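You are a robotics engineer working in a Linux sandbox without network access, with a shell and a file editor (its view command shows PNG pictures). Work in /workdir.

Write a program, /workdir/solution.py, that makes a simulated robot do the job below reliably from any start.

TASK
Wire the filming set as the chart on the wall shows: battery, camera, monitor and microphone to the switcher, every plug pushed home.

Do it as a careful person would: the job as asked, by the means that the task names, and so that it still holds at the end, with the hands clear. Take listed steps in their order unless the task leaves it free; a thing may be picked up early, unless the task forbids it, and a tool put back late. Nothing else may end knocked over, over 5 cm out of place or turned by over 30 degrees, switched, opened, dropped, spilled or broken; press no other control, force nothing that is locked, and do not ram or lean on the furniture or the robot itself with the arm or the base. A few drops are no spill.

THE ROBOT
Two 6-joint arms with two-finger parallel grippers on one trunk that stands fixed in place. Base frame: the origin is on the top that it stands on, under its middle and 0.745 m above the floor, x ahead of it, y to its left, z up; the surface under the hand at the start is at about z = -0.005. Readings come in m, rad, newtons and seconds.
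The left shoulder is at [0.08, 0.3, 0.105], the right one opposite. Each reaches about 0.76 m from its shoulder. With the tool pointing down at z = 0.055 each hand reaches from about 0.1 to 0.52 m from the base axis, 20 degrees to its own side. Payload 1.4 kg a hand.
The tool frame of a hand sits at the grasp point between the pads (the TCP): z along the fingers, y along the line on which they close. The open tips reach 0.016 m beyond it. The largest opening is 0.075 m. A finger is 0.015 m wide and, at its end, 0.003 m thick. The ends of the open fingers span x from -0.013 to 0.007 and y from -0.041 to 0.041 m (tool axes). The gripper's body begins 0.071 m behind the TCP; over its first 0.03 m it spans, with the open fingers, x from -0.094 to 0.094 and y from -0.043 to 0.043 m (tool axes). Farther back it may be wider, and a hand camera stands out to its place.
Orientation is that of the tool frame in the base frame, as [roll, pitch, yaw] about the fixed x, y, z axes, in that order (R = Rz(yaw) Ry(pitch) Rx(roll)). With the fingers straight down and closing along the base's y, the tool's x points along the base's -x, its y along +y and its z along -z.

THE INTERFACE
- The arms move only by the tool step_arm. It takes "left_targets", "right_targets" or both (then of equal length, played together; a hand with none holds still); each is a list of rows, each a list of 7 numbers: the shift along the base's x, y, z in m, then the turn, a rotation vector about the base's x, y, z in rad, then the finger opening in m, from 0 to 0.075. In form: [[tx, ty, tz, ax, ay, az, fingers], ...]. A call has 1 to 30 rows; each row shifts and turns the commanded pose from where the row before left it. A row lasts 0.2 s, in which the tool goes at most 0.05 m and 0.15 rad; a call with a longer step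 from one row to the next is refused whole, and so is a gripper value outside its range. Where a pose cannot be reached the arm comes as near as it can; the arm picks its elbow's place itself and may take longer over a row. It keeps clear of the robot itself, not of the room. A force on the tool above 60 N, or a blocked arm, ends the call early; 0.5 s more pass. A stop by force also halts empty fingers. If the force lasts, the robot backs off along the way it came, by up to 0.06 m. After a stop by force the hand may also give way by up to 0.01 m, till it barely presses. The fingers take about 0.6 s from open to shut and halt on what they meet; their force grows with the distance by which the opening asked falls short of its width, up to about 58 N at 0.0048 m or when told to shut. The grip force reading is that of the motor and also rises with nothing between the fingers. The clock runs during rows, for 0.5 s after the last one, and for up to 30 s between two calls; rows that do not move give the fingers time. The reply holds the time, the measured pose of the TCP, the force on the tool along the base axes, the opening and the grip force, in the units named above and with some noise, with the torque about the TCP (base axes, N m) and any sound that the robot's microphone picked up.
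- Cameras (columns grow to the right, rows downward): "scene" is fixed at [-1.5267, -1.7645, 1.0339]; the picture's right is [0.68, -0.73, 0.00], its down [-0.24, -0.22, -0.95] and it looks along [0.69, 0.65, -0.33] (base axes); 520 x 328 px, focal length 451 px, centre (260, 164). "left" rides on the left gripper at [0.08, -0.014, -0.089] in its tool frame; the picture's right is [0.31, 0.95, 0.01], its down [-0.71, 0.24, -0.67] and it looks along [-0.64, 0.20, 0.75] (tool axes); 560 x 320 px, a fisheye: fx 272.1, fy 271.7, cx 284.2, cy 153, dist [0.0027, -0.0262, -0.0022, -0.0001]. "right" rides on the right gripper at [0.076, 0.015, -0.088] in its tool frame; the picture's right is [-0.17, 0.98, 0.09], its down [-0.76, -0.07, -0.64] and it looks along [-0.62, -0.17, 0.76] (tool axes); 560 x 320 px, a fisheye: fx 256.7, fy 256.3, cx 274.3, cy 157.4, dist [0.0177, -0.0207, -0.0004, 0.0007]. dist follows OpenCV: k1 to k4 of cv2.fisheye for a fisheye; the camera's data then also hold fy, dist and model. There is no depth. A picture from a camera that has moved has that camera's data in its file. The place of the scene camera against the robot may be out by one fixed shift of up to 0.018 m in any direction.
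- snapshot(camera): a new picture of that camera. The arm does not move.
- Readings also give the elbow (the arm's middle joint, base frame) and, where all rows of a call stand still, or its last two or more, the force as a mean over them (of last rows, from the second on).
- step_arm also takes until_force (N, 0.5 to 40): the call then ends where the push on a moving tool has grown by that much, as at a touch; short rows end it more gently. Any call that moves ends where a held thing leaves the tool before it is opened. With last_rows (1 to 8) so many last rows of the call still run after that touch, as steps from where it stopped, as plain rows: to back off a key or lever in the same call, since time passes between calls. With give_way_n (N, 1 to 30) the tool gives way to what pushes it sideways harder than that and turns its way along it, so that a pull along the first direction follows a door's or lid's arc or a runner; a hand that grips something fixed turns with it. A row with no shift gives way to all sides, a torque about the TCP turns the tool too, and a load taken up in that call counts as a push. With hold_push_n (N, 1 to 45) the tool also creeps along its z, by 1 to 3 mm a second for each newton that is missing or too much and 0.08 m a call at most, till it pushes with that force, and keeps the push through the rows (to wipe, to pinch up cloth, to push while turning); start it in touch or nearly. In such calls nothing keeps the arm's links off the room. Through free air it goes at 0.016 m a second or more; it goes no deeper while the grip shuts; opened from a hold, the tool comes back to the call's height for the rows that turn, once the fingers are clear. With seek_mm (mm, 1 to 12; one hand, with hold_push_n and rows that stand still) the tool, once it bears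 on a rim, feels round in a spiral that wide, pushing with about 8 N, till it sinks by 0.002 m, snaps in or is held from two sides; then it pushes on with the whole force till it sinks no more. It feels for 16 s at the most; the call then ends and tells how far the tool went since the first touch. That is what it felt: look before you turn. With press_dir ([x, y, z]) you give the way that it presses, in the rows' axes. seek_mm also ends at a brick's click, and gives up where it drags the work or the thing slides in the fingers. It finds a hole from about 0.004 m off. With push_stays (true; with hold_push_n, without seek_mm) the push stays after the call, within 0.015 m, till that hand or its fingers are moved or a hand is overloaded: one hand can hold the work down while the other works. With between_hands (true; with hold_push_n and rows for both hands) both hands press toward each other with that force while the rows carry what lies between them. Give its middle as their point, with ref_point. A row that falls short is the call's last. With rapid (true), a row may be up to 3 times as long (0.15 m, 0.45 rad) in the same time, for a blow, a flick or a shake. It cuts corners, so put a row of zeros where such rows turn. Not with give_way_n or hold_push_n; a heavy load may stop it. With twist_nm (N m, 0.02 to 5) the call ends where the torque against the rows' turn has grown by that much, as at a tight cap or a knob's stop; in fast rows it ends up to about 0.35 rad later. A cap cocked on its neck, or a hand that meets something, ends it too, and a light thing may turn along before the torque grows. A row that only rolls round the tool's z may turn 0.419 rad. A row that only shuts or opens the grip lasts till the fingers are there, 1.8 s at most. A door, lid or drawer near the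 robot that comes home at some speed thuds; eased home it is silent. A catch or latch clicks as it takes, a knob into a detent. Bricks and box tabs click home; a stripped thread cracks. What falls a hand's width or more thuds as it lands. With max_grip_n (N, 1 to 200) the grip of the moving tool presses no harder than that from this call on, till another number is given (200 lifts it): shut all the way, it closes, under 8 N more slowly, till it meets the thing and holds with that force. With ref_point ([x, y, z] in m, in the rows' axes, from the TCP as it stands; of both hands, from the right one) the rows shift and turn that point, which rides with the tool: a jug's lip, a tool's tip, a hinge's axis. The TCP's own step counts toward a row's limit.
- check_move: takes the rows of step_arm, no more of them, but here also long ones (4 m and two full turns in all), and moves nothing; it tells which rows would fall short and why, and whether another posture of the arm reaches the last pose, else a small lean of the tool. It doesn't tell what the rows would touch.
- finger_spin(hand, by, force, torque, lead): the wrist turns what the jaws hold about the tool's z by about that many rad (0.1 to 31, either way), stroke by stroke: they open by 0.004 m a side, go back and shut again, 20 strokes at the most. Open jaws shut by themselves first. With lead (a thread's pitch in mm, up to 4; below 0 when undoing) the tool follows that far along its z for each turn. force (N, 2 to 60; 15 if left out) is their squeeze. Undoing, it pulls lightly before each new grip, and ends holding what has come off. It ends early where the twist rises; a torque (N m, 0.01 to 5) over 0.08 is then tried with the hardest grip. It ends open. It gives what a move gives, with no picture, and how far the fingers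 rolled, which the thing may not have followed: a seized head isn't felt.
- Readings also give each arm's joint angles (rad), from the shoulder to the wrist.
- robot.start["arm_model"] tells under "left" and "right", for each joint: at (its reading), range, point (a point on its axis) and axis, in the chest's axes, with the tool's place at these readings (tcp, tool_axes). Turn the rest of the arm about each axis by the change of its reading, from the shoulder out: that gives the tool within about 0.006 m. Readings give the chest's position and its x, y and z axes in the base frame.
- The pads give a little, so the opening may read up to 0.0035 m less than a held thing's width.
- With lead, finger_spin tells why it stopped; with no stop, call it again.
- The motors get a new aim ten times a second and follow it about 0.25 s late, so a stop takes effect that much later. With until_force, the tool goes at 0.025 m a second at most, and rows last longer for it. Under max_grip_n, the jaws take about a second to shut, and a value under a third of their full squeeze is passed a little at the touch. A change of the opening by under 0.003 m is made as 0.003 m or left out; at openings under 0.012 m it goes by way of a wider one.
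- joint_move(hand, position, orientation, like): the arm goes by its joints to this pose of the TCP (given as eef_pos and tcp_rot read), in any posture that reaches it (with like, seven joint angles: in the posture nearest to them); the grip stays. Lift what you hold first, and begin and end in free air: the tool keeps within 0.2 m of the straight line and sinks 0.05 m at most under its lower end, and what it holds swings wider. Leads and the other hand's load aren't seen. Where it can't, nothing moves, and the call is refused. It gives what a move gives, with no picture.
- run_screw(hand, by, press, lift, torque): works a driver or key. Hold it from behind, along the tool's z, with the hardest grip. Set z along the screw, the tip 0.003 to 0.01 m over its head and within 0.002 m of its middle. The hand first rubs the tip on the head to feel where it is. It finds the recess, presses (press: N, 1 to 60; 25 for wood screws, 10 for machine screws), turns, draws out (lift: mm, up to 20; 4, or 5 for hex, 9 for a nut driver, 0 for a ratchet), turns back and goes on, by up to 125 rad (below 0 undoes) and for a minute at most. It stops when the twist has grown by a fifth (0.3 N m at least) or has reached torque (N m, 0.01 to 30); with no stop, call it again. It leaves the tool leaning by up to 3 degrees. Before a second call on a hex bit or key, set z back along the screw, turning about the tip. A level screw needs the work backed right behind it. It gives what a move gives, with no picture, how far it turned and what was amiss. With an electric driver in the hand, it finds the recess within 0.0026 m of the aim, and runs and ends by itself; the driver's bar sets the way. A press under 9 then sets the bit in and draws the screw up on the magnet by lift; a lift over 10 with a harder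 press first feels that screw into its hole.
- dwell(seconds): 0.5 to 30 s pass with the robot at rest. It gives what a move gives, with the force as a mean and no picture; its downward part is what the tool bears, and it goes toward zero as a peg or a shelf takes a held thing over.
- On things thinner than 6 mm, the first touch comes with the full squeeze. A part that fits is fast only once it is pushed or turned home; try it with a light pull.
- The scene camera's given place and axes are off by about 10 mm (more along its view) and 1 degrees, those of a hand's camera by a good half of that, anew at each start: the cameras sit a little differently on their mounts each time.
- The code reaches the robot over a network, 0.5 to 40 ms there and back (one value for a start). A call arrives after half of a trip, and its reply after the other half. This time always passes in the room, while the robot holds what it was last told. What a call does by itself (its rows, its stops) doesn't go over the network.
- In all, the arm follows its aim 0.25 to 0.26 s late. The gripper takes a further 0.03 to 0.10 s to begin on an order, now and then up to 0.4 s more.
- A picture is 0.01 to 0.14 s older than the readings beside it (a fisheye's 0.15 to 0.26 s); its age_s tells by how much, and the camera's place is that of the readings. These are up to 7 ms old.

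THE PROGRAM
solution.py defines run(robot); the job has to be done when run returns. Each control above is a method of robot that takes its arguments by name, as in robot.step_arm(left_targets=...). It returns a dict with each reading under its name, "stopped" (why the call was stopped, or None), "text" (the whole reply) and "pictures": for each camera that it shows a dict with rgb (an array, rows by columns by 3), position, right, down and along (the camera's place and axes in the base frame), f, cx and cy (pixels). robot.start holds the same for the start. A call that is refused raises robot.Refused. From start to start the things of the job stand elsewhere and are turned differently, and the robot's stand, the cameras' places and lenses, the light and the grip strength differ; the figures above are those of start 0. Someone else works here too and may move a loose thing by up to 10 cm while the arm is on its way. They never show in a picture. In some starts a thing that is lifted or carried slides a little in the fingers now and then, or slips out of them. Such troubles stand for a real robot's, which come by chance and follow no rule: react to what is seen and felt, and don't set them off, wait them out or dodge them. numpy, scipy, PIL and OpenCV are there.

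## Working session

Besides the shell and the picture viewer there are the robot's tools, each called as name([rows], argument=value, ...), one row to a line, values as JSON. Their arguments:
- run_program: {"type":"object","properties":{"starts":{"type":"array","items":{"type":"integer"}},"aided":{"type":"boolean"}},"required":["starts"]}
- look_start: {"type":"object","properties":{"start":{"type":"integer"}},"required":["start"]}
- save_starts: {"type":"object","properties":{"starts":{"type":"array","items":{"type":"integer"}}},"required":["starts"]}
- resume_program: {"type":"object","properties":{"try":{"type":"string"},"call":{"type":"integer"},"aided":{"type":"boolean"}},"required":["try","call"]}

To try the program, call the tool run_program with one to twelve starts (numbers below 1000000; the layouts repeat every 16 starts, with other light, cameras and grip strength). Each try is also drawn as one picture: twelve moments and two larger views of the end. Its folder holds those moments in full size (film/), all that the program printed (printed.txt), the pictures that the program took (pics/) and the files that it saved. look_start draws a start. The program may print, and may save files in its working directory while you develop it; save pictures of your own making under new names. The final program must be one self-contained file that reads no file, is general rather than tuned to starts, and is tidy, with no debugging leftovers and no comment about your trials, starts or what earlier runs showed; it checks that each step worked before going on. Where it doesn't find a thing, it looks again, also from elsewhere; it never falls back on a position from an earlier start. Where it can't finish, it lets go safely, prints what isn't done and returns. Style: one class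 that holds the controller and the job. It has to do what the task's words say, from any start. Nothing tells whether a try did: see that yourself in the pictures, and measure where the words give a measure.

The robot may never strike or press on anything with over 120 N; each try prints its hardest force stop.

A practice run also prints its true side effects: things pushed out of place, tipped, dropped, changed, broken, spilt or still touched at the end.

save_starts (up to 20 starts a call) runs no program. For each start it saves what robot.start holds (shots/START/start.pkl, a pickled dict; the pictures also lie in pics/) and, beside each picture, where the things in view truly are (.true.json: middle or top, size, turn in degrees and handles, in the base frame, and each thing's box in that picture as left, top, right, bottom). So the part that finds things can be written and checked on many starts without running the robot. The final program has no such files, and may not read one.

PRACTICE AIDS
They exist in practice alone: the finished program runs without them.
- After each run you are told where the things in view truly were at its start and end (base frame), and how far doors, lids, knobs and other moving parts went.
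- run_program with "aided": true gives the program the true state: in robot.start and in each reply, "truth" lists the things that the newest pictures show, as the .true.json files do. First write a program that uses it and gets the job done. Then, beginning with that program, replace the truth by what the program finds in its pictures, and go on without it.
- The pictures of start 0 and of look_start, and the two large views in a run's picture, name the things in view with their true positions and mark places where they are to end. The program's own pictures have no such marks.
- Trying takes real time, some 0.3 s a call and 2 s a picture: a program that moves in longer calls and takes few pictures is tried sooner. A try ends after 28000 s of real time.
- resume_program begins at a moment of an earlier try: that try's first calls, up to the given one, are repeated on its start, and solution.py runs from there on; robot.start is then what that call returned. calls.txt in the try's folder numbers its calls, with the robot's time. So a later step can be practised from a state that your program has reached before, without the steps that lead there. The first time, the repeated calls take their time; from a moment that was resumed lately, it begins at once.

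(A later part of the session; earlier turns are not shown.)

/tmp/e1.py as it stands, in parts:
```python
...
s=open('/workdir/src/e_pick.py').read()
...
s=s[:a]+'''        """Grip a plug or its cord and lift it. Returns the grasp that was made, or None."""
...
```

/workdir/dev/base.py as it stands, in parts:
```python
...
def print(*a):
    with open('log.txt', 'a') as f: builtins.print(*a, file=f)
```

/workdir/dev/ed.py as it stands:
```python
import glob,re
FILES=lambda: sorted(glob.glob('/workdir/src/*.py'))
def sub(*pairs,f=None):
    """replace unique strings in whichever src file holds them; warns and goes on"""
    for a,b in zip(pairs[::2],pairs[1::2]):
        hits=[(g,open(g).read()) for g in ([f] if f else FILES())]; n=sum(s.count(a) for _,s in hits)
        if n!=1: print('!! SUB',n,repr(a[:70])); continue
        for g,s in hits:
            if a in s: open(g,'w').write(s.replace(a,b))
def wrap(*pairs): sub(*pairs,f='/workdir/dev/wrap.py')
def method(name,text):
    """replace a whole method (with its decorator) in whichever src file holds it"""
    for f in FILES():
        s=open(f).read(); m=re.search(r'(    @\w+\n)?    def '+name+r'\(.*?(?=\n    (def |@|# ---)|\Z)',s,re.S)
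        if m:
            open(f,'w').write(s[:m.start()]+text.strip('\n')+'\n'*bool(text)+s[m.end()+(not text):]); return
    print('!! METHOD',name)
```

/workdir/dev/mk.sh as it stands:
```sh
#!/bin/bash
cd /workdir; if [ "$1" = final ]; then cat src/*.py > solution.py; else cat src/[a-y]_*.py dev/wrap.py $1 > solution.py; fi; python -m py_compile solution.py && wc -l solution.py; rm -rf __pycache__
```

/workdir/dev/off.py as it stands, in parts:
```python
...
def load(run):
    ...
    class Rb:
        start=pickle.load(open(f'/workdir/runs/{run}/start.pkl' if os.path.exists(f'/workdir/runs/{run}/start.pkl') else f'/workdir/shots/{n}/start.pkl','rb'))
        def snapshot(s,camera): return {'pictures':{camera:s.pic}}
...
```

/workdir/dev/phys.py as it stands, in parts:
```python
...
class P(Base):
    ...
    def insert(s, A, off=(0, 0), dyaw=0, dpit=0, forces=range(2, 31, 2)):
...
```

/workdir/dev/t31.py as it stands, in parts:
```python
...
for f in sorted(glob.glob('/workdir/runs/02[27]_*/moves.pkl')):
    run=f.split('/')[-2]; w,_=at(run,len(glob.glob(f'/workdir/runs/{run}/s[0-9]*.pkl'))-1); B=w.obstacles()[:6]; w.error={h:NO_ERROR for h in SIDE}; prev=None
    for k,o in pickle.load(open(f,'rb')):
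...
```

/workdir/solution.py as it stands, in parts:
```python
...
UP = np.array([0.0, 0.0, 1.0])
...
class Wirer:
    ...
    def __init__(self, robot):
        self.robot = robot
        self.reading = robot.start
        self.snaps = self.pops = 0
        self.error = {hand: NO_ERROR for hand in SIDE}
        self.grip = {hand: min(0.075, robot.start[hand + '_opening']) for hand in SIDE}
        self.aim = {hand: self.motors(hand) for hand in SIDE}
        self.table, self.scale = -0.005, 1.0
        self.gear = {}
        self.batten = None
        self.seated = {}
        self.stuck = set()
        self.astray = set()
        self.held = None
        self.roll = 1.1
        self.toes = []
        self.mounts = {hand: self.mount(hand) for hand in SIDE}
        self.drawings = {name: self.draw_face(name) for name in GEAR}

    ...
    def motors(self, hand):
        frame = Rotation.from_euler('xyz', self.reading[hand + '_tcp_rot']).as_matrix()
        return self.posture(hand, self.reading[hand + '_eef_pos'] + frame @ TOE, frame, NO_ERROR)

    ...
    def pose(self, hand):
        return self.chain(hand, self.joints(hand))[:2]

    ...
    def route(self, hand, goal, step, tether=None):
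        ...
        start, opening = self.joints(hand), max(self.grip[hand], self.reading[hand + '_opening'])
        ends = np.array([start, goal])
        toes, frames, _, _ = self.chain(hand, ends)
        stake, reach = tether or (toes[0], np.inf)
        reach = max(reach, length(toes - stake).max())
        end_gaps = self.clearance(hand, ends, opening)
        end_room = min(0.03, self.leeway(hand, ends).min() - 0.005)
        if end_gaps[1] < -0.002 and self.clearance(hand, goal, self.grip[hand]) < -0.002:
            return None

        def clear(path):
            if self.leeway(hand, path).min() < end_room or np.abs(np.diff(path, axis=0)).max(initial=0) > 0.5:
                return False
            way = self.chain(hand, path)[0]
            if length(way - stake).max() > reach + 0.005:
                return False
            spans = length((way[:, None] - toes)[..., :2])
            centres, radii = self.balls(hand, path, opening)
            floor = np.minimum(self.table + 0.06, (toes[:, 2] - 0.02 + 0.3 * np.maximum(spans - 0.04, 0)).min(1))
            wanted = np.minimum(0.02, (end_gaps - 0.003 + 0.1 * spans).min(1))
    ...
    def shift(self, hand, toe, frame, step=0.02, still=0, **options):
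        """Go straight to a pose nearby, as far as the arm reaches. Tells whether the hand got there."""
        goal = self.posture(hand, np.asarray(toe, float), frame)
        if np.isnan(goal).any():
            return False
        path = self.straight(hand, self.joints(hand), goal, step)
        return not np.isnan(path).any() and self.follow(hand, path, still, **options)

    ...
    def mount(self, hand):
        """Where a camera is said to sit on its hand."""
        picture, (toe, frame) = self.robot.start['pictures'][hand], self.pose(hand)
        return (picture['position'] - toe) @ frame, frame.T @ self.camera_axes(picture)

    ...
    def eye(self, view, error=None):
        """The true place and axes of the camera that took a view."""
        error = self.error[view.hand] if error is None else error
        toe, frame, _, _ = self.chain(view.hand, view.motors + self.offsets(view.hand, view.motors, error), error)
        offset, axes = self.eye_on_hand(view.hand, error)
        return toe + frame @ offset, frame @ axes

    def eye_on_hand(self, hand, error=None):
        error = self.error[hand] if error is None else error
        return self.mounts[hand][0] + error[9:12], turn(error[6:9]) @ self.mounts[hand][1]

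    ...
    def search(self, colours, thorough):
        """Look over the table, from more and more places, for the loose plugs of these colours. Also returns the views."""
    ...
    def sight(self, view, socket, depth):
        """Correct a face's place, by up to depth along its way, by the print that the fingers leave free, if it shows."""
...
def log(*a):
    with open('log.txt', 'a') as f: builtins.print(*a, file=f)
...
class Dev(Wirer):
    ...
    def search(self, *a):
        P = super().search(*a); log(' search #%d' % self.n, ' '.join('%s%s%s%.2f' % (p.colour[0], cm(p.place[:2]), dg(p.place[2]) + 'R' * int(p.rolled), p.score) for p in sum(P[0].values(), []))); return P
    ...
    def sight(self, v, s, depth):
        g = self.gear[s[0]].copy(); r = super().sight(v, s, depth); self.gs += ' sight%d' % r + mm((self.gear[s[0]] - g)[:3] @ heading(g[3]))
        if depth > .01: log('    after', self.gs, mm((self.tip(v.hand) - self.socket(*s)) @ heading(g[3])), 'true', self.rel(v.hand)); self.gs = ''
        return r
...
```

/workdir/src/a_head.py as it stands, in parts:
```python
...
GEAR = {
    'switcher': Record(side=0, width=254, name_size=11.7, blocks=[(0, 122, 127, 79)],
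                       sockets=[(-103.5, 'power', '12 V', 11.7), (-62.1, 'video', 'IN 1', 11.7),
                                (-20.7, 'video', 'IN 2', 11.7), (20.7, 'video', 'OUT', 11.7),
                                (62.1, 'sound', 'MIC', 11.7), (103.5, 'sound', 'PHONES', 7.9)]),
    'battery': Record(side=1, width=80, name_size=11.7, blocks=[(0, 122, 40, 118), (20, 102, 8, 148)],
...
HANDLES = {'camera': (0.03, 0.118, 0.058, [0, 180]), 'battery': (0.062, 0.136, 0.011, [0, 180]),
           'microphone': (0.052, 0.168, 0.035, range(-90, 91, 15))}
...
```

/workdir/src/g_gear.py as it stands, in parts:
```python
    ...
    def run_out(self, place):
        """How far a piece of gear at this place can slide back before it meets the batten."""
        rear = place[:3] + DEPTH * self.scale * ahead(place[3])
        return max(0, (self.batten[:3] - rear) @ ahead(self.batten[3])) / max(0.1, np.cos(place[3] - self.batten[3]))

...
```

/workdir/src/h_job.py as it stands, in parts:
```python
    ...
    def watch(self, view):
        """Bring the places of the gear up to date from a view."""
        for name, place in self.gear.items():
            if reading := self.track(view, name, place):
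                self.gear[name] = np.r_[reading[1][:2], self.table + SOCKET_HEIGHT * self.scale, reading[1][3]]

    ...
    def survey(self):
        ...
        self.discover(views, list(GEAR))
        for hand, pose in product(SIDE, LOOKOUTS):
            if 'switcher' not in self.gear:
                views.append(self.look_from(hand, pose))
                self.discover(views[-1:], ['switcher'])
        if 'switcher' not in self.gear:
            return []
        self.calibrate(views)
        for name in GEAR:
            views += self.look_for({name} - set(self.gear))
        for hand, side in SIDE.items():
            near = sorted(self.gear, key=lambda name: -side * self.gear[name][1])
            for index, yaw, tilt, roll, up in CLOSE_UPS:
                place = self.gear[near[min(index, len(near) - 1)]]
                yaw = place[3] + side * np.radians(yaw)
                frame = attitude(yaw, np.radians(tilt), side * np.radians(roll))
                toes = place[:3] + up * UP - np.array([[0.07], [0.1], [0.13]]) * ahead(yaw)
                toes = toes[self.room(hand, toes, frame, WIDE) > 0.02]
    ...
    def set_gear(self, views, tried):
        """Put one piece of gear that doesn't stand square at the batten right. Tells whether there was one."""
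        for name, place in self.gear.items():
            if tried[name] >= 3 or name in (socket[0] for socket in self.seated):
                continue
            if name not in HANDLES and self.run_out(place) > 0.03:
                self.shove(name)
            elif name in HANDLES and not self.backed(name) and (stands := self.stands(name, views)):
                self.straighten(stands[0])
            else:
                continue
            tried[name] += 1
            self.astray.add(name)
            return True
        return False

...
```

run_program(starts=[3,5,6,9,12,19,21,22,25,28], aided=true)

```text
start 3: the program ran to its end; ended at 112 s after 56 calls; force stops 0; side effects: none; picture: runs/029_start3/film.png
truly, at the start (base frame, m): yellow lead middle [0.238, 0.065, -0.006]; yellow plug middle [0.207, 0.288, -0.002], turned 32.0 degrees; yellow plug middle [0.232, -0.166, -0.002], turned 180.0 degrees; red lead middle [0.258, 0.171, -0.006]; red plug middle [0.254, 0.392, -0.002], turned 1.0 degrees; red plug middle [0.262, -0.05, -0.002], turned -179.0 degrees; white lead middle [0.334, -0.067, -0.006]; white plug middle [0.311, 0.15, -0.002], turned 21.0 degrees; white plug middle [0.311, -0.286, -0.002], turned 174.0 degrees; blue lead middle [0.377, 0.032, -0.006]; blue plug middle [0.359, 0.251, -0.002], turned 3.0 degrees; blue plug middle [0.396, -0.188, -0.002], turned -173.0 degrees; camera middle [0.471, 0.242, 0.065], turned -87.0 degrees; monitor middle [0.498, -0.175, 0.089], turned -86.0 degrees; microphone middle [0.464, -0.351, 0.097], turned -82.0 degrees; battery middle [0.4, 0.395, 0.066], turned -103.0 degrees
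truly, at the end (base frame, m): yellow lead middle [0.238, 0.065, -0.006]; yellow plug middle [0.207, 0.288, -0.002], turned 32.0 degrees; yellow plug middle [0.232, -0.166, -0.002], turned 180.0 degrees; red lead middle [0.258, 0.171, -0.006]; red plug middle [0.254, 0.392, -0.002], turned 1.0 degrees; red plug middle [0.262, -0.05, -0.002], turned -179.0 degrees; white lead middle [0.334, -0.067, -0.006]; white plug middle [0.311, 0.15, -0.002], turned 21.0 degrees; white plug middle [0.311, -0.286, -0.002], turned 174.0 degrees; blue lead middle [0.377, 0.032, -0.006]; blue plug middle [0.359, 0.251, -0.002], turned 3.0 degrees; blue plug middle [0.396, -0.188, -0.002], turned -173.0 degrees; microphone middle [0.464, -0.351, 0.097], turned -82.0 degrees; monitor middle [0.498, -0.175, 0.089], turned -86.0 degrees; battery middle [0.4, 0.395, 0.066], turned -103.0 degrees; small fountain tier middle [0.3, 0.583, 0.006], turned -39.0 degrees
EXCEPTION

start 5: the program ran to its end; ended at 96 s after 50 calls; force stops 0; side effects: none; picture: runs/029_start5/film.png
truly, at the start (base frame, m): yellow lead middle [0.213, 0.098, -0.007]; yellow plug middle [0.2, 0.325, -0.003], turned -3.0 degrees; yellow plug middle [0.267, -0.126, -0.003], turned -166.0 degrees; red lead middle [0.271, 0.198, -0.007]; red plug middle [0.238, 0.409, -0.004], turned -19.0 degrees; red plug middle [0.28, -0.021, -0.004], turned -174.0 degrees; white lead middle [0.327, 0.05, -0.007]; white plug middle [0.306, 0.268, -0.003], turned 2.0 degrees; white plug middle [0.338, -0.169, -0.003], turned 177.0 degrees; blue lead middle [0.339, 0.13, -0.006]; blue plug middle [0.317, 0.337, -0.004], turned -25.0 degrees; blue plug middle [0.404, -0.081, -0.004], turned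 -172.0 degrees; microphone middle [0.513, -0.226, 0.096], turned -111.0 degrees; switcher middle [0.497, 0.153, 0.03], turned -83.0 degrees; camera middle [0.449, 0.358, 0.064], turned -90.0 degrees; monitor middle [0.523, -0.07, 0.088], turned -83.0 degrees
truly, at the end (base frame, m): yellow lead middle [0.213, 0.098, -0.007]; yellow plug middle [0.2, 0.325, -0.003], turned -3.0 degrees; yellow plug middle [0.267, -0.126, -0.003], turned -166.0 degrees; red lead middle [0.271, 0.198, -0.007]; red plug middle [0.238, 0.409, -0.004], turned -19.0 degrees; red plug middle [0.28, -0.021, -0.004], turned -174.0 degrees; white lead middle [0.327, 0.05, -0.007]; white plug middle [0.306, 0.268, -0.003], turned 2.0 degrees; white plug middle [0.338, -0.169, -0.003], turned 177.0 degrees; blue lead middle [0.339, 0.13, -0.006]; blue plug middle [0.317, 0.337, -0.004], turned -25.0 degrees; blue plug middle [0.404, -0.081, -0.004], turned -172.0 degrees; microphone middle [0.513, -0.226, 0.096], turned -111.0 degrees; monitor middle [0.523, -0.07, 0.088], turned -83.0 degrees; small fountain tier middle [0.272, 0.585, 0.005], turned -128.0 degrees; battery middle [0.414, 0.509, 0.065], turned -2.0 degrees
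EXCEPTION

start 6: the program ran to its end; ended at 100 s after 52 calls; force stops 0; side effects: none; picture: runs/029_start6/film.png
truly, at the start (base frame, m): yellow lead middle [0.183, 0.027, -0.005]; yellow plug middle [0.142, 0.248, -0.001], turned 33.0 degrees; yellow plug middle [0.154, -0.202, -0.001], turned 174.0 degrees; red lead middle [0.286, 0.115, -0.005]; red plug middle [0.233, 0.324, -0.002], turned 26.0 degrees; red plug middle [0.251, -0.092, -0.002], turned 166.0 degrees; white lead middle [0.392, -0.054, -0.005]; white plug middle [0.43, 0.159, -0.001], turned -16.0 degrees; white plug middle [0.342, -0.257, -0.001], turned 154.0 degrees; blue lead middle [0.367, 0.129, -0.003]; blue plug middle [0.351, 0.339, -0.002], turned -28.0 degrees; blue plug middle [0.378, -0.09, -0.001], turned 171.0 degrees; camera middle [0.502, 0.28, 0.068], turned -96.0 degrees; microphone middle [0.462, -0.332, 0.101], turned -93.0 degrees; battery middle [0.533, 0.409, 0.069], turned -74.0 degrees; monitor middle [0.472, -0.172, 0.093], turned -103.0 degrees
truly, at the end (base frame, m): yellow lead middle [0.183, 0.027, -0.005]; yellow plug middle [0.142, 0.248, -0.001], turned 33.0 degrees; yellow plug middle [0.154, -0.202, -0.001], turned 174.0 degrees; red lead middle [0.286, 0.115, -0.005]; red plug middle [0.233, 0.324, -0.002], turned 26.0 degrees; red plug middle [0.251, -0.092, -0.002], turned 166.0 degrees; white lead middle [0.392, -0.054, -0.005]; white plug middle [0.43, 0.159, -0.001], turned -16.0 degrees; white plug middle [0.342, -0.257, -0.001], turned 154.0 degrees; blue lead middle [0.367, 0.129, -0.003]; blue plug middle [0.351, 0.339, -0.002], turned -28.0 degrees; blue plug middle [0.378, -0.09, -0.001], turned 171.0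 degrees; microphone middle [0.462, -0.332, 0.101], turned -93.0 degrees; monitor middle [0.472, -0.172, 0.093], turned -103.0 degrees; small fountain tier middle [0.356, 0.583, 0.006], turned -144.0 degrees; camera middle [0.502, 0.28, 0.068], turned -96.0 degrees
EXCEPTION

start 9: the program ran to its end; ended at 104 s after 52 calls; force stops 0; side effects: none; picture: runs/029_start9/film.png
truly, at the start (base frame, m): yellow lead middle [0.141, -0.155, -0.005]; yellow plug middle [0.157, 0.066, -0.001], turned -22.0 degrees; yellow plug middle [0.145, -0.381, -0.001], turned 168.0 degrees; red lead middle [0.227, 0.109, -0.005]; red plug middle [0.272, 0.302, -0.001], turned -32.0 degrees; red plug middle [0.187, -0.077, -0.001], turned 117.0 degrees; white lead middle [0.263, -0.009, -0.005]; white plug middle [0.301, 0.207, -0.001], turned -12.0 degrees; white plug middle [0.251, -0.231, -0.001], turned 179.0 degrees; blue lead middle [0.319, -0.016, -0.005]; blue plug middle [0.404, 0.188, -0.001], turned -28.0 degrees; blue plug middle [0.273, -0.233, -0.001], turned 172.0 degrees; battery middle [0.512, 0.287, 0.071], turned -65.0 degrees; monitor middle [0.392, -0.303, 0.095], turned -105.0 degrees; small fountain tier middle [0.448, 0.389, 0.008], turned -82.0 degrees; microphone middle [0.299, -0.421, 0.104], turned -157.0 degrees
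truly, at the end (base frame, m): yellow lead middle [0.141, -0.155, -0.005]; yellow plug middle [0.157, 0.066, -0.001], turned -22.0 degrees; yellow plug middle [0.145, -0.381, -0.001], turned 168.0 degrees; red lead middle [0.227, 0.109, -0.005]; red plug middle [0.272, 0.302, -0.001], turned -32.0 degrees; red plug middle [0.187, -0.077, -0.001], turned 117.0 degrees; white lead middle [0.263, -0.009, -0.005]; white plug middle [0.301, 0.207, -0.001], turned -12.0 degrees; white plug middle [0.251, -0.231, -0.001], turned 179.0 degrees; blue lead middle [0.319, -0.016, -0.005]; blue plug middle [0.404, 0.188, -0.001], turned -28.0 degrees; blue plug middle [0.273, -0.233, -0.001], turned 172.0 degrees; microphone middle [0.299, -0.421, 0.104], turned -157.0 degrees; monitor middle [0.392, -0.303, 0.095], turned -105.0 degrees; switcher middle [0.449, -0.09, 0.034], turned -105.0 degrees; small fountain tier middle [0.448, 0.389, 0.008], turned -82.0 degrees
EXCEPTION

start 12: the program ran to its end; ended at 100 s after 50 calls; force stops 0; side effects: none; picture: runs/029_start12/film.png
truly, at the start (base frame, m): yellow lead middle [0.236, -0.094, -0.002]; yellow plug middle [0.199, 0.131, 0.002], turned 18.0 degrees; yellow plug middle [0.229, -0.321, 0.002], turned -175.0 degrees; red lead middle [0.315, 0.061, 0.001]; red plug middle [0.268, 0.271, 0.001], turned 28.0 degrees; red plug middle [0.326, -0.153, 0.003], turned 178.0 degrees; white lead middle [0.348, -0.087, 0.001]; white plug middle [0.315, 0.124, 0.003], turned -1.0 degrees; white plug middle [0.408, -0.297, 0.002], turned -178.0 degrees; blue lead middle [0.357, 0.06, -0.002]; blue plug middle [0.357, 0.275, 0.001], turned 10.0 degrees; blue plug middle [0.389, -0.133, 0.001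], turned -156.0 degrees; battery middle [0.357, 0.38, 0.068], turned -90.0 degrees; camera middle [0.434, 0.249, 0.067], turned -87.0 degrees; microphone middle [0.542, -0.329, 0.099], turned -107.0 degrees; monitor middle [0.537, -0.168, 0.091], turned -80.0 degrees
truly, at the end (base frame, m): yellow lead middle [0.236, -0.094, -0.002]; yellow plug middle [0.199, 0.131, 0.002], turned 18.0 degrees; yellow plug middle [0.229, -0.321, 0.002], turned -175.0 degrees; red lead middle [0.315, 0.061, 0.001]; red plug middle [0.268, 0.271, 0.001], turned 28.0 degrees; red plug middle [0.326, -0.153, 0.003], turned 178.0 degrees; white lead middle [0.348, -0.087, 0.001]; white plug middle [0.315, 0.124, 0.003], turned -1.0 degrees; white plug middle [0.408, -0.297, 0.002], turned -178.0 degrees; blue lead middle [0.357, 0.06, -0.002]; blue plug middle [0.357, 0.275, 0.001], turned 10.0 degrees; blue plug middle [0.389, -0.133, 0.001], turned -156.0 degrees; microphone middle [0.542, -0.329, 0.099], turned -107.0 degrees; monitor middle [0.537, -0.168, 0.091], turned -80.0 degrees; battery middle [0.357, 0.38, 0.068], turned -90.0 degrees; small fountain tier middle [0.305, 0.483, 0.01], turned -139.0 degrees
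EXCEPTION

start 19: the program ran to its end; ended at 111 s after 56 calls; force stops 0; side effects: none; picture: runs/029_start19/film.png
truly, at the start (base frame, m): yellow lead middle [0.241, 0.064, -0.006]; yellow plug middle [0.199, 0.281, -0.002], turned 42.0 degrees; yellow plug middle [0.232, -0.166, -0.002], turned -180.0 degrees; red lead middle [0.258, 0.171, -0.006]; red plug middle [0.254, 0.392, -0.002], turned 1.0 degrees; red plug middle [0.262, -0.05, -0.002], turned -179.0 degrees; white lead middle [0.335, -0.065, -0.006]; white plug middle [0.31, 0.15, -0.002], turned 26.0 degrees; white plug middle [0.313, -0.282, -0.002], turned -178.0 degrees; blue lead middle [0.377, 0.032, -0.006]; blue plug middle [0.359, 0.251, -0.002], turned 3.0 degrees; blue plug middle [0.396, -0.188, -0.002], turned -173.0 degrees; camera middle [0.471, 0.242, 0.065], turned -87.0 degrees; monitor middle [0.498, -0.175, 0.089], turned -86.0 degrees; microphone middle [0.464, -0.351, 0.097], turned -82.0 degrees; battery middle [0.4, 0.395, 0.066], turned -103.0 degrees
truly, at the end (base frame, m): yellow lead middle [0.241, 0.064, -0.006]; yellow plug middle [0.199, 0.281, -0.002], turned 42.0 degrees; yellow plug middle [0.232, -0.166, -0.002], turned -180.0 degrees; red lead middle [0.258, 0.171, -0.006]; red plug middle [0.254, 0.392, -0.002], turned 1.0 degrees; red plug middle [0.262, -0.05, -0.002], turned -179.0 degrees; white lead middle [0.335, -0.065, -0.006]; white plug middle [0.31, 0.15, -0.002], turned 26.0 degrees; white plug middle [0.313, -0.282, -0.002], turned -178.0 degrees; blue lead middle [0.377, 0.032, -0.006]; blue plug middle [0.359, 0.251, -0.002], turned 3.0 degrees; blue plug middle [0.396, -0.188, -0.002], turned -173.0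 degrees; microphone middle [0.464, -0.351, 0.097], turned -82.0 degrees; monitor middle [0.498, -0.175, 0.089], turned -86.0 degrees; battery middle [0.4, 0.395, 0.066], turned -103.0 degrees; small fountain tier middle [0.3, 0.583, 0.006], turned -39.0 degrees
EXCEPTION

start 21: the program ran to its end; ended at 97 s after 50 calls; force stops 0; side effects: none; picture: runs/029_start21/film.png
truly, at the start (base frame, m): yellow lead middle [0.213, 0.097, -0.007]; yellow plug middle [0.2, 0.325, -0.003], turned -3.0 degrees; yellow plug middle [0.267, -0.126, -0.003], turned -165.0 degrees; red lead middle [0.271, 0.199, -0.007]; red plug middle [0.24, 0.411, -0.004], turned -20.0 degrees; red plug middle [0.28, -0.021, -0.004], turned -173.0 degrees; white lead middle [0.325, 0.05, -0.007]; white plug middle [0.306, 0.268, -0.003], turned 2.0 degrees; white plug middle [0.338, -0.17, -0.003], turned 179.0 degrees; blue lead middle [0.34, 0.131, -0.006]; blue plug middle [0.313, 0.34, -0.004], turned -20.0 degrees; blue plug middle [0.404, -0.08, -0.004], turned -172.0 degrees; microphone middle [0.513, -0.226, 0.096], turned -111.0 degrees; switcher middle [0.497, 0.153, 0.03], turned -83.0 degrees; camera middle [0.449, 0.358, 0.064], turned -90.0 degrees; monitor middle [0.523, -0.07, 0.088], turned -83.0 degrees
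truly, at the end (base frame, m): yellow lead middle [0.213, 0.097, -0.007]; yellow plug middle [0.2, 0.325, -0.003], turned -3.0 degrees; red lead middle [0.271, 0.199, -0.007]; red plug middle [0.24, 0.411, -0.004], turned -20.0 degrees; red plug middle [0.28, -0.021, -0.004], turned -173.0 degrees; white lead middle [0.325, 0.05, -0.007]; white plug middle [0.306, 0.268, -0.003], turned 2.0 degrees; white plug middle [0.338, -0.17, -0.003], turned 179.0 degrees; blue lead middle [0.34, 0.131, -0.006]; blue plug middle [0.313, 0.34, -0.004], turned -20.0 degrees; blue plug middle [0.404, -0.08, -0.004], turned -172.0 degrees; microphone middle [0.513, -0.226, 0.096], turned -111.0 degrees; monitor middle [0.523, -0.07, 0.088], turned -83.0 degrees; small fountain tier middle [0.272, 0.585, 0.005], turned -128.0 degrees; battery middle [0.414, 0.509, 0.065], turned -2.0 degrees; camera middle [0.449, 0.358, 0.064], turned -90.0 degrees
EXCEPTION

start 22: the program ran to its end; ended at 100 s after 52 calls; force stops 0; side effects: none; picture: runs/029_start22/film.png
truly, at the start (base frame, m): yellow lead middle [0.181, 0.025, -0.005]; yellow plug middle [0.145, 0.25, -0.001], turned 26.0 degrees; yellow plug middle [0.152, -0.203, -0.001], turned 170.0 degrees; red lead middle [0.282, 0.114, -0.005]; red plug middle [0.232, 0.324, -0.002], turned 26.0 degrees; red plug middle [0.25, -0.096, -0.002], turned 167.0 degrees; white lead middle [0.389, -0.056, -0.005]; white plug middle [0.431, 0.158, -0.001], turned -15.0 degrees; white plug middle [0.341, -0.262, -0.001], turned 158.0 degrees; blue lead middle [0.365, 0.131, -0.005]; blue plug middle [0.347, 0.345, -0.002], turned -23.0 degrees; blue plug middle [0.375, -0.088, 0.0], turned 175.0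 degrees; camera middle [0.502, 0.28, 0.068], turned -96.0 degrees; microphone middle [0.462, -0.332, 0.101], turned -93.0 degrees; battery middle [0.533, 0.409, 0.069], turned -74.0 degrees; monitor middle [0.472, -0.172, 0.093], turned -103.0 degrees
truly, at the end (base frame, m): yellow lead middle [0.181, 0.025, -0.005]; yellow plug middle [0.145, 0.25, -0.001], turned 26.0 degrees; yellow plug middle [0.152, -0.203, -0.001], turned 170.0 degrees; red lead middle [0.282, 0.114, -0.005]; red plug middle [0.232, 0.324, -0.002], turned 26.0 degrees; red plug middle [0.25, -0.096, -0.002], turned 167.0 degrees; white lead middle [0.389, -0.056, -0.005]; white plug middle [0.431, 0.158, -0.001], turned -15.0 degrees; white plug middle [0.341, -0.262, -0.001], turned 158.0 degrees; blue lead middle [0.365, 0.131, -0.005]; blue plug middle [0.347, 0.345, -0.002], turned -23.0 degrees; blue plug middle [0.375, -0.088, 0.0], turned 175.0 degrees; microphone middle [0.462, -0.332, 0.101], turned -93.0 degrees; monitor middle [0.472, -0.172, 0.093], turned -103.0 degrees; small fountain tier middle [0.356, 0.583, 0.006], turned -144.0 degrees; camera middle [0.502, 0.28, 0.068], turned -96.0 degrees
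EXCEPTION

start 25: the program ran to its end; ended at 105 s after 52 calls; force stops 0; side effects: none; picture: runs/029_start25/film.png
truly, at the start (base frame, m): yellow lead middle [0.141, -0.155, -0.005]; yellow plug middle [0.145, -0.382, -0.001], turned 170.0 degrees; red lead middle [0.241, 0.116, -0.005]; red plug middle [0.272, 0.329, -0.001], turned -10.0 degrees; red plug middle [0.187, -0.077, -0.001], turned 119.0 degrees; white lead middle [0.263, -0.009, -0.005]; white plug middle [0.3, 0.208, -0.001], turned -11.0 degrees; white plug middle [0.251, -0.231, -0.001], turned 179.0 degrees; blue lead middle [0.317, -0.017, -0.005]; blue plug middle [0.402, 0.186, -0.001], turned -28.0 degrees; blue plug middle [0.273, -0.235, -0.001], turned 173.0 degrees; battery middle [0.512, 0.287, 0.071], turned -65.0 degrees; monitor middle [0.392, -0.303, 0.095], turned -105.0 degrees; small fountain tier middle [0.448, 0.389, 0.008], turned -82.0 degrees; microphone middle [0.299, -0.421, 0.104], turned -157.0 degrees; camera middle [0.481, 0.125, 0.07], turned -100.0 degrees
truly, at the end (base frame, m): yellow lead middle [0.141, -0.155, -0.005]; yellow plug middle [0.156, 0.068, -0.001], turned -20.0 degrees; yellow plug middle [0.145, -0.382, -0.001], turned 170.0 degrees; red lead middle [0.241, 0.116, -0.005]; red plug middle [0.272, 0.329, -0.001], turned -10.0 degrees; red plug middle [0.187, -0.077, -0.001], turned 119.0 degrees; white lead middle [0.263, -0.009, -0.005]; white plug middle [0.3, 0.208, -0.001], turned -11.0 degrees; white plug middle [0.251, -0.231, -0.001], turned 179.0 degrees; blue lead middle [0.317, -0.017, -0.005]; blue plug middle [0.402, 0.186, -0.001], turned -28.0 degrees; blue plug middle [0.273, -0.235,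 -0.001], turned 173.0 degrees; microphone middle [0.299, -0.421, 0.104], turned -157.0 degrees; monitor middle [0.392, -0.303, 0.095], turned -105.0 degrees; switcher middle [0.449, -0.09, 0.034], turned -105.0 degrees; small fountain tier middle [0.448, 0.389, 0.008], turned -82.0 degrees
EXCEPTION

start 28: the program ran to its end; ended at 99 s after 50 calls; force stops 0; side effects: none; picture: runs/029_start28/film.png
truly, at the start (base frame, m): yellow lead middle [0.237, -0.091, -0.002]; yellow plug middle [0.197, 0.133, 0.002], turned 22.0 degrees; yellow plug middle [0.226, -0.317, 0.002], turned -173.0 degrees; red lead middle [0.314, 0.062, 0.001]; red plug middle [0.266, 0.273, 0.001], turned 28.0 degrees; red plug middle [0.328, -0.153, 0.003], turned -179.0 degrees; white lead middle [0.348, -0.089, 0.001]; white plug middle [0.316, 0.123, 0.003], turned -1.0 degrees; white plug middle [0.408, -0.299, 0.002], turned -177.0 degrees; blue lead middle [0.358, 0.059, -0.002]; blue plug middle [0.357, 0.274, 0.001], turned 11.0 degrees; blue plug middle [0.385, -0.136, 0.001], turned -160.0 degrees; battery middle [0.357, 0.38, 0.068], turned -90.0 degrees; camera middle [0.434, 0.249, 0.067], turned -87.0 degrees; microphone middle [0.542, -0.329, 0.099], turned -107.0 degrees; monitor middle [0.537, -0.168, 0.091], turned -80.0 degrees
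truly, at the end (base frame, m): yellow lead middle [0.237, -0.091, -0.002]; yellow plug middle [0.197, 0.133, 0.002], turned 22.0 degrees; red lead middle [0.314, 0.062, 0.001]; red plug middle [0.266, 0.273, 0.001], turned 28.0 degrees; red plug middle [0.328, -0.153, 0.003], turned -179.0 degrees; white lead middle [0.348, -0.089, 0.001]; white plug middle [0.316, 0.123, 0.003], turned -1.0 degrees; white plug middle [0.408, -0.299, 0.002], turned -177.0 degrees; blue lead middle [0.358, 0.059, -0.002]; blue plug middle [0.357, 0.274, 0.001], turned 11.0 degrees; blue plug middle [0.385, -0.136, 0.001], turned -160.0 degrees; microphone middle [0.542, -0.329, 0.099], turned -107.0 degrees; monitor middle [0.537, -0.168, 0.091], turned -80.0 degrees; battery middle [0.357, 0.38, 0.068], turned -90.0 degrees; small fountain tier middle [0.305, 0.483, 0.01], turned -139.0 degrees; camera middle [0.434, 0.249, 0.067], turned -87.0 degrees
EXCEPTION
```

```bash
cd /workdir && tail -12 runs/029_start3/log.txt | cut -c1-220
```

```text
  File "solution.py", line 1697, in run
    try: w.run()
         ~~~~~^^
  File "solution.py", line 1595, in run
    self.wire(links)
    ~~~~~~~~~^^^^^^^
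  File "solution.py", line 1570, in wire
    plugs, views = self.search(leads, thorough=at_a_loss or fruitless % 4 == 3)
                   ~~~~~~~~~~~^^^^^^^^^^^^^^^^^^^^^^^^^^^^^^^^^^^^^^^^^^^^^^^^^
TypeError: Dev.search() got an unexpected keyword argument 'thorough'

END seated 0 calls 56 pics 24 t 112 real 181
```

```bash
cd /workdir && python - <<'E'
import sys; sys.path.insert(0,'/workdir/dev')
from ed import *
wrap("def search(self, *a):","def search(self, *a, **k):","super().search(*a);","super().search(*a, **k);")
E
cat > dev/mock.py <<'E'
"""mock.py RUN [maxpics]: run solution.py against a kinematic mock that shows the nearest recorded picture"""
import sys,glob,pickle,os,numpy as np,time
from scipy.spatial.transform import Rotation as R
run=sys.argv[1]; most=int(sys.argv[2]) if len(sys.argv)>2 else 45
L=[pickle.load(open(f,'rb')) for f in sorted(glob.glob(f'/workdir/runs/{run}/s[0-9]*.pkl'))]
class Done(BaseException): pass
class Rb:
    class Refused(Exception): pass
    start=pickle.load(open(f'/workdir/runs/{run}/start.pkl','rb')); n=0; k=0
    def __init__(s): s.o={k:v for k,v in s.start.items() if k!='pictures'}; s.o.update(stopped=None)
    def step_arm(s,left_targets=None,right_targets=None,**k):
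        h='left' if left_targets else 'right'; s.o=dict(s.o,heard=None)
        for r in left_targets or right_targets:
            assert np.isfinite(r).all() and 0<=r[6]<=.075
            s.o[h+'_eef_pos']=list(np.add(s.o[h+'_eef_pos'],r[:3])); s.o[h+'_tcp_rot']=list((R.from_rotvec(r[3:6])*R.from_euler('xyz',s.o[h+'_tcp_rot'])).as_euler('xyz')); s.o[h+'_opening']=r[6] or .0192
        f=sys._getframe()
        while f:
            if f.f_code.co_name=='push' and f.f_locals.get('force',0)>10: s.o['heard']='snap'
            f=f.f_back
        return s.o
    def snapshot(s,camera):
        s.n+=1
        if s.n>most: raise Done
        d=lambda r:np.linalg.norm(np.subtract(r['o'][camera+'_eef_pos'],s.o[camera+'_eef_pos']))+.1*(R.from_euler('xyz',r['o'][camera+'_tcp_rot'])*R.from_euler('xyz',s.o[camera+'_tcp_rot']).inv()).magnitude()
        s.k=min((i for i in range(len(L)) if L[i]['hand']==camera),key=lambda i:d(L[i])+3e-4*abs(i-s.n)); return dict(pictures={camera:L[s.k]['pic']})
os.makedirs('/tmp/mock',exist_ok=True); os.chdir('/tmp/mock'); os.system('rm -f *'); G={}; exec(compile(open('/workdir/solution.py').read(),'solution.py','exec'),G); t=time.time()
try: G['run'](Rb())
except Done: pass
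os.system('test -f log.txt && grep -v ^cal log.txt | cut -c1-150 | tail -%s'%(sys.argv[3] if len(sys.argv)>3 else 12)); print('mock took %.0f s'%(time.time()-t))
E
dev/mk.sh; export OMP_NUM_THREADS=1; timeout 570 python dev/mock.py 027_start3 45
```

```text
1699 solution.py
 search #28 w[307 150]<121>0.97 w[308 -291]<-96>0.95 r[261 -49]<-91>1.00 r[254 393]<89>0.97 b[392 -188]<-75>0.94 b[356 251]<87>0.93 y[232 -153]<-92>0.
DO STAND microphone [-177 -387]<4> [-177 -387]<4>  shut[19.2]
 search #33 w[307 150]<121>0.97 w[308 -291]<-96>0.94 r[261 -49]<-91>1.00 r[254 393]<89>0.97 b[392 -188]<-75>0.94 b[356 251]<87>0.93 y[232 -153]<-92>0.
DO SHOVE switcher [51 0]
 search #38 w[309 150]<110>1.01 w[310 -288]<-94>0.90 r[253 392]<89>1.01 r[261 -48]<-86>1.00 b[356 252]<96>0.99 b[391 -183]<-76>0.94 y[232 -153]<-92>0.
DO SHOVE switcher [53 0]
 search #43 w[309 150]<110>1.01 w[311 -289]<-98>0.91 r[261 -49]<-91>1.01 r[253 392]<89>1.01 b[356 252]<96>0.99 b[394 -187]<-35>0.92 y[232 -153]<-91>1.
DO SHOVE switcher [51 0]
mock took 72 s
```

```bash
cd /workdir && python - <<'E'
import sys; sys.path.insert(0,'/workdir/dev')
from ed import *
sub('''        for name, place in self.gear.items():
            if tried[name] >= 3 or name in''','''        for name in GEAR:
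            if name not in self.gear or tried[name] >= 3 or name in''',"name not in HANDLES and self.run_out(place) > 0.03","name not in HANDLES and self.run_out(self.gear[name]) > 0.03")
E
dev/mk.sh; export OMP_NUM_THREADS=1; timeout 570 python dev/mock.py 027_start6 95 14
```

```text
1699 solution.py
    super().carry_out(c, V); log('  ==> STUCK' if c.socket in self.stuck else '  ==> SEATED' if c.socket in self.seated else '  ==> -')
    ~~~~~~~~~~~~~~~~~^^^^^^
  File "solution.py", line 1529, in carry_out
    hand, plug, grasp = choice.hand, choice.plug, self.take(choice)
                                                  ~~~~~~~~~^^^^^^^^
  File "solution.py", line 1677, in take
    self.td = ''; r = super().take(g); log('  take', bool(r), self.td, r and dg(r.way) + cm(r.opening) + ' CL%.2f' % r.clutter * int(r.clutter > .25))
                      ~~~~~~~~~~~~^^^
  File "solution.py", line 1018, in take
    toe, sight = self.pose(hand)[0], grasp.toe - self.eye(view)[0]
                                                          ^^^^
NameError: name 'view' is not defined

END seated 0 calls 65 pics 27 t 0 real 42
EXCEPTION
mock took 42 s
```

```bash
cd /workdir && python - <<'E'
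import sys; sys.path.insert(0,'/workdir/dev')
from ed import *
sub('''            return None
        self.grip[hand] = grasp.opening
        if not (self.settle''','''            return None
        toe, frame = self.pose(hand)
        sight, self.grip[hand] = grasp.toe - toe - frame @ self.eye_on_hand(hand)[0], grasp.opening
        if not (self.settle''',
'''        toe, sight = self.pose(hand)[0], grasp.toe - self.eye(view)[0]
        self.shift(hand, grasp.toe + sight * min(toe[2] - self.table, 0.005) / sight[2] + 0.0015 * UP, grasp.frame, still=1)
''','''        higher = min(self.pose(hand)[0][2] - self.table, 0.005)  # then the plug lies nearer along the line of sight
        self.shift(hand, grasp.toe + sight * higher / sight[2] + 0.0015 * UP, grasp.frame, still=1)
''')
E
dev/mk.sh; python -m pyflakes solution.py 2>&1 | head; export OMP_NUM_THREADS=1; timeout 570 python dev/mock.py 027_start6 95 14
```

```text
1700 solution.py
python3.13: No module named pyflakes
  take False  None
  ==> -
 search #64 w[338 -262]<-107>0.98 w[431 172]<72>0.93 r[413 92]<-6>R0.66 b[396 331]<22>0.15 y[146 252]<124>0.96 y[289 -245]<-41>0.96
DO call 189 #64 t0 left red [318 73] <26> way <0 32> cord10 lay [286 340]<87> cost 7.3
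  take False  None
  ==> -
 search #76 w[340 -263]<-107>0.97 w[431 173]<70>0.88 r[418 -237]<-9>0.15 b[458 325]<12>0.15 y[163 19]<98>0.99 y[293 -246]<-41>0.98
DO call 215 #76 t0 left blue [328 276] <40> way <0 3> cord14? haul [172 271]<-180> cost 5.9
  take False [-0.1 -0.0 -12.1] shut[19.2] None
  ==> -
 search #88 w[431 173]<74>0.93 w[343 -261]<-109>0.68 r[419 -232]<-1>0.15 b[396 330]<20>0.15 y[412 50]<26>0.66
DO call 247 #88 t0 right red [380 -226] <-25> way <0 32> cord4? haul [222 -222]<-180> cost 4.7
  take False  None
  ==> -
mock took 208 s
```

```bash
cd /workdir && cat > dev/names.py <<'E'
import dis,builtins,re,types
s=open('/workdir/solution.py').read(); c=compile(s,'s','exec'); G={}; exec(c,G)
def walk(c):
    for i in dis.get_instructions(c):
        if i.opname=='LOAD_GLOBAL' and i.argval not in G and not hasattr(builtins,i.argval): print('UNDEFINED',i.argval,c.co_name)
    for k in c.co_consts:
        if isinstance(k,types.CodeType): walk(k)
walk(c); s=s.split('import pickle')[0]
for n in set(re.findall(r'self\.(\w+)\(',s))-set(dir(G['Wirer'])): print('NO METHOD',n)
for n in [*vars(G['Wirer']),*[g for g in G if g.isupper()]]:
    if not n.startswith('__') and len(re.findall(r'\b'+n+r'\b',s))<2: print('UNUSED',n)
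E
echo 'python dev/names.py' >> dev/mk.sh; dev/mk.sh
```

```text
1700 solution.py
UNUSED run
```

run_program(starts=[19,21,22,25,28], aided=true)

```text
start 19: the program ran to its end; ended at 709 s after 426 calls; force stops 0; side effects: none; picture: runs/030_start19/film.png
truly, at the start (base frame, m): yellow lead middle [0.241, 0.064, -0.006]; yellow plug middle [0.199, 0.281, -0.002], turned 42.0 degrees; yellow plug middle [0.232, -0.166, -0.002], turned -180.0 degrees; red lead middle [0.258, 0.171, -0.006]; red plug middle [0.254, 0.392, -0.002], turned 1.0 degrees; red plug middle [0.262, -0.05, -0.002], turned -179.0 degrees; white lead middle [0.335, -0.065, -0.006]; white plug middle [0.31, 0.15, -0.002], turned 26.0 degrees; white plug middle [0.313, -0.282, -0.002], turned -178.0 degrees; blue lead middle [0.377, 0.032, -0.006]; blue plug middle [0.359, 0.251, -0.002], turned 3.0 degrees; blue plug middle [0.396, -0.188, -0.002], turned -173.0 degrees; camera middle [0.471, 0.242, 0.065], turned -87.0 degrees; monitor middle [0.498, -0.175, 0.089], turned -86.0 degrees; microphone middle [0.464, -0.351, 0.097], turned -82.0 degrees; battery middle [0.4, 0.395, 0.066], turned -103.0 degrees
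truly, at the end (base frame, m): yellow lead middle [0.353, -0.189, 0.022]; yellow plug middle [0.424, -0.016, 0.033], turned -86.0 degrees; yellow plug middle [0.447, -0.35, 0.033], turned -85.0 degrees; red lead middle [0.295, 0.157, 0.009]; red plug middle [0.393, 0.239, 0.032], turned -90.0 degrees; red plug middle [0.408, 0.065, 0.032], turned -84.0 degrees; white lead middle [0.284, 0.222, 0.019]; white plug middle [0.365, 0.353, 0.033], turned 95.0 degrees; white plug middle [0.402, 0.148, 0.032], turned 96.0 degrees; blue lead middle [0.313, -0.081, 0.009]; blue plug middle [0.411, 0.024, 0.032], turned -86.0 degrees; blue plug middle [0.425, -0.18, 0.032], turned -87.0 degrees; small fountain tier middle [0.3, 0.583, 0.006], turned -39.0 degrees; battery middle [0.442, 0.36, 0.066], turned -85.0 degrees; fountain crown middle [0.422, 0.511, 0.005], turned -96.0 degrees; camera middle [0.472, 0.242, 0.065], turned -87.0 degrees

start 21: the program ran to its end; ended at 813 s after 473 calls; force stops 0; side effects: none; picture: runs/030_start21/film.png
truly, at the start (base frame, m): yellow lead middle [0.213, 0.097, -0.007]; yellow plug middle [0.2, 0.325, -0.003], turned -3.0 degrees; yellow plug middle [0.267, -0.126, -0.003], turned -165.0 degrees; red lead middle [0.271, 0.199, -0.007]; red plug middle [0.24, 0.411, -0.004], turned -20.0 degrees; red plug middle [0.28, -0.021, -0.004], turned -173.0 degrees; white lead middle [0.325, 0.05, -0.007]; white plug middle [0.306, 0.268, -0.003], turned 2.0 degrees; white plug middle [0.338, -0.17, -0.003], turned 179.0 degrees; blue lead middle [0.34, 0.131, -0.006]; blue plug middle [0.313, 0.34, -0.004], turned -20.0 degrees; blue plug middle [0.404, -0.08, -0.004], turned -172.0 degrees; microphone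 middle [0.513, -0.226, 0.096], turned -111.0 degrees; switcher middle [0.497, 0.153, 0.03], turned -83.0 degrees; camera middle [0.449, 0.358, 0.064], turned -90.0 degrees; monitor middle [0.523, -0.07, 0.088], turned -83.0 degrees
truly, at the end (base frame, m): yellow lead middle [0.358, -0.077, 0.018]; yellow plug middle [0.441, 0.084, 0.032], turned -83.0 degrees; yellow plug middle [0.468, -0.22, 0.032], turned -83.0 degrees; red lead middle [0.333, -0.002, 0.01]; red plug middle [0.425, 0.125, 0.031], turned -87.0 degrees; red plug middle [0.449, -0.079, 0.031], turned -82.0 degrees; white lead middle [0.299, 0.351, 0.009]; white plug middle [0.387, 0.467, 0.031], turned -82.0 degrees; white plug middle [0.412, 0.249, 0.032], turned -83.0 degrees; blue lead middle [0.318, 0.261, 0.01]; blue plug middle [0.4, 0.345, 0.031], turned -87.0 degrees; blue plug middle [0.421, 0.165, 0.032], turned -82.0 degrees; camera middle [0.479, 0.353, 0.064], turned -83.0 degrees; battery middle [0.464, 0.476, 0.065], turned -83.0 degrees

start 22: the program ran to its end; ended at 1141 s after 630 calls; force stops 0; side effects: none; picture: runs/030_start22/film.png
truly, at the start (base frame, m): yellow lead middle [0.181, 0.025, -0.005]; yellow plug middle [0.145, 0.25, -0.001], turned 26.0 degrees; yellow plug middle [0.152, -0.203, -0.001], turned 170.0 degrees; red lead middle [0.282, 0.114, -0.005]; red plug middle [0.232, 0.324, -0.002], turned 26.0 degrees; red plug middle [0.25, -0.096, -0.002], turned 167.0 degrees; white lead middle [0.389, -0.056, -0.005]; white plug middle [0.431, 0.158, -0.001], turned -15.0 degrees; white plug middle [0.341, -0.262, -0.001], turned 158.0 degrees; blue lead middle [0.365, 0.131, -0.005]; blue plug middle [0.347, 0.345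, -0.002], turned -23.0 degrees; blue plug middle [0.375, -0.088, 0.0], turned 175.0 degrees; camera middle [0.502, 0.28, 0.068], turned -96.0 degrees; microphone middle [0.462, -0.332, 0.101], turned -93.0 degrees; battery middle [0.533, 0.409, 0.069], turned -74.0 degrees; monitor middle [0.472, -0.172, 0.093], turned -103.0 degrees
truly, at the end (base frame, m): yellow lead middle [0.333, -0.153, 0.026]; yellow plug middle [0.434, 0.007, 0.035], turned -96.0 degrees; yellow plug middle [0.394, -0.328, 0.035], turned -94.0 degrees; red lead middle [0.308, -0.02, 0.011]; red plug middle [0.428, 0.052, 0.034], turned -97.0 degrees; red plug middle [0.393, -0.153, 0.034], turned -103.0 degrees; white lead middle [0.351, 0.307, 0.015]; white plug middle [0.465, 0.399, 0.035], turned -92.0 degrees; white plug middle [0.442, 0.18, 0.035], turned -97.0 degrees; blue lead middle [0.32, 0.192, 0.01]; blue plug middle [0.421, 0.29, 0.034], turned -99.0 degrees; blue plug middle [0.433, 0.094, 0.034], turned -96.0 degrees; small fountain tier middle [0.356, 0.583, 0.006], turned -144.0 degrees; microphone middle [0.465, -0.332, 0.101], turned -93.0 degrees; camera middle [0.502, 0.28, 0.068], turned -96.0 degrees; monitor middle [0.472, -0.172, 0.093], turned -103.0 degrees

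start 25: the program ran to its end; ended at 2091 s after 1241 calls; force stops 0; side effects: none; picture: runs/030_start25/film.png
truly, at the start (base frame, m): yellow lead middle [0.141, -0.155, -0.005]; yellow plug middle [0.145, -0.382, -0.001], turned 170.0 degrees; red lead middle [0.241, 0.116, -0.005]; red plug middle [0.272, 0.329, -0.001], turned -10.0 degrees; red plug middle [0.187, -0.077, -0.001], turned 119.0 degrees; white lead middle [0.263, -0.009, -0.005]; white plug middle [0.3, 0.208, -0.001], turned -11.0 degrees; white plug middle [0.251, -0.231, -0.001], turned 179.0 degrees; blue lead middle [0.317, -0.017, -0.005]; blue plug middle [0.402, 0.186, -0.001], turned -28.0 degrees; blue plug middle [0.273, -0.235, -0.001], turned 173.0 degrees; battery middle [0.512, 0.287, 0.071], turned -65.0 degrees; monitor middle [0.392, -0.303, 0.095], turned -105.0 degrees; small fountain tier middle [0.448, 0.389, 0.008], turned -82.0 degrees; microphone middle [0.299, -0.421, 0.104], turned -157.0 degrees; camera middle [0.481, 0.125, 0.07], turned -100.0 degrees
truly, at the end (base frame, m): yellow lead middle [0.221, -0.236, 0.009]; yellow plug middle [0.364, -0.135, 0.036], turned -105.0 degrees; yellow plug middle [0.218, -0.435, -0.001], turned -128.0 degrees; red lead middle [0.299, 0.079, 0.012]; red plug middle [0.426, 0.143, 0.036], turned -102.0 degrees; red plug middle [0.376, -0.046, 0.035], turned -109.0 degrees; white lead middle [0.327, 0.165, 0.015]; white plug middle [0.458, 0.257, 0.036], turned -103.0 degrees; white plug middle [0.399, 0.037, 0.036], turned -106.0 degrees; blue lead middle [0.238, -0.156, 0.009]; blue plug middle [0.364, -0.089, 0.035], turned -106.0 degrees; blue plug middle [0.313, -0.281, 0.035], turned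 -105.0 degrees; microphone middle [0.357, -0.435, 0.104], turned -105.0 degrees; monitor middle [0.393, -0.303, 0.095], turned -105.0 degrees; small fountain tier middle [0.448, 0.389, 0.008], turned -82.0 degrees; large fountain tier middle [0.459, 0.529, 0.011], turned -130.0 degrees
Not done: the microphone is not wired to the switcher.

start 28: the program ran to its end; ended at 1076 s after 620 calls; force stops 0; side effects: none; picture: runs/030_start28/film.png
truly, at the start (base frame, m): yellow lead middle [0.237, -0.091, -0.002]; yellow plug middle [0.197, 0.133, 0.002], turned 22.0 degrees; yellow plug middle [0.226, -0.317, 0.002], turned -173.0 degrees; red lead middle [0.314, 0.062, 0.001]; red plug middle [0.266, 0.273, 0.001], turned 28.0 degrees; red plug middle [0.328, -0.153, 0.003], turned -179.0 degrees; white lead middle [0.348, -0.089, 0.001]; white plug middle [0.316, 0.123, 0.003], turned -1.0 degrees; white plug middle [0.408, -0.299, 0.002], turned -177.0 degrees; blue lead middle [0.358, 0.059, -0.002]; blue plug middle [0.357, 0.274, 0.001], turned 11.0 degrees; blue plug middle [0.385, -0.136, 0.001], turned -160.0 degrees; battery middle [0.357, 0.38, 0.068], turned -90.0 degrees; camera middle [0.434, 0.249, 0.067], turned -87.0 degrees; microphone middle [0.542, -0.329, 0.099], turned -107.0 degrees; monitor middle [0.537, -0.168, 0.091], turned -80.0 degrees
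truly, at the end (base frame, m): yellow lead middle [0.383, -0.182, 0.02]; yellow plug middle [0.453, -0.022, 0.036], turned -81.0 degrees; yellow plug middle [0.502, -0.321, 0.036], turned -81.0 degrees; red lead middle [0.309, 0.155, 0.014]; red plug middle [0.396, 0.24, 0.036], turned -87.0 degrees; red plug middle [0.43, 0.056, 0.036], turned -81.0 degrees; white lead middle [0.297, 0.229, 0.018]; white plug middle [0.38, 0.356, 0.036], turned -79.0 degrees; white plug middle [0.416, 0.137, 0.035], turned -82.0 degrees; blue lead middle [0.355, -0.105, 0.012]; blue plug middle [0.436, 0.016, 0.035], turned -80.0 degrees; blue plug middle [0.468, -0.18, 0.035], turned -79.0 degrees; small fountain tier middle [0.305, 0.483, 0.01], turned -139.0 degrees; battery middle [0.456, 0.369, 0.068], turned -81.0 degrees; fountain crown middle [0.431, 0.536, 0.009], turned -36.0 degrees; camera middle [0.474, 0.25, 0.067], turned -82.0 degrees
```

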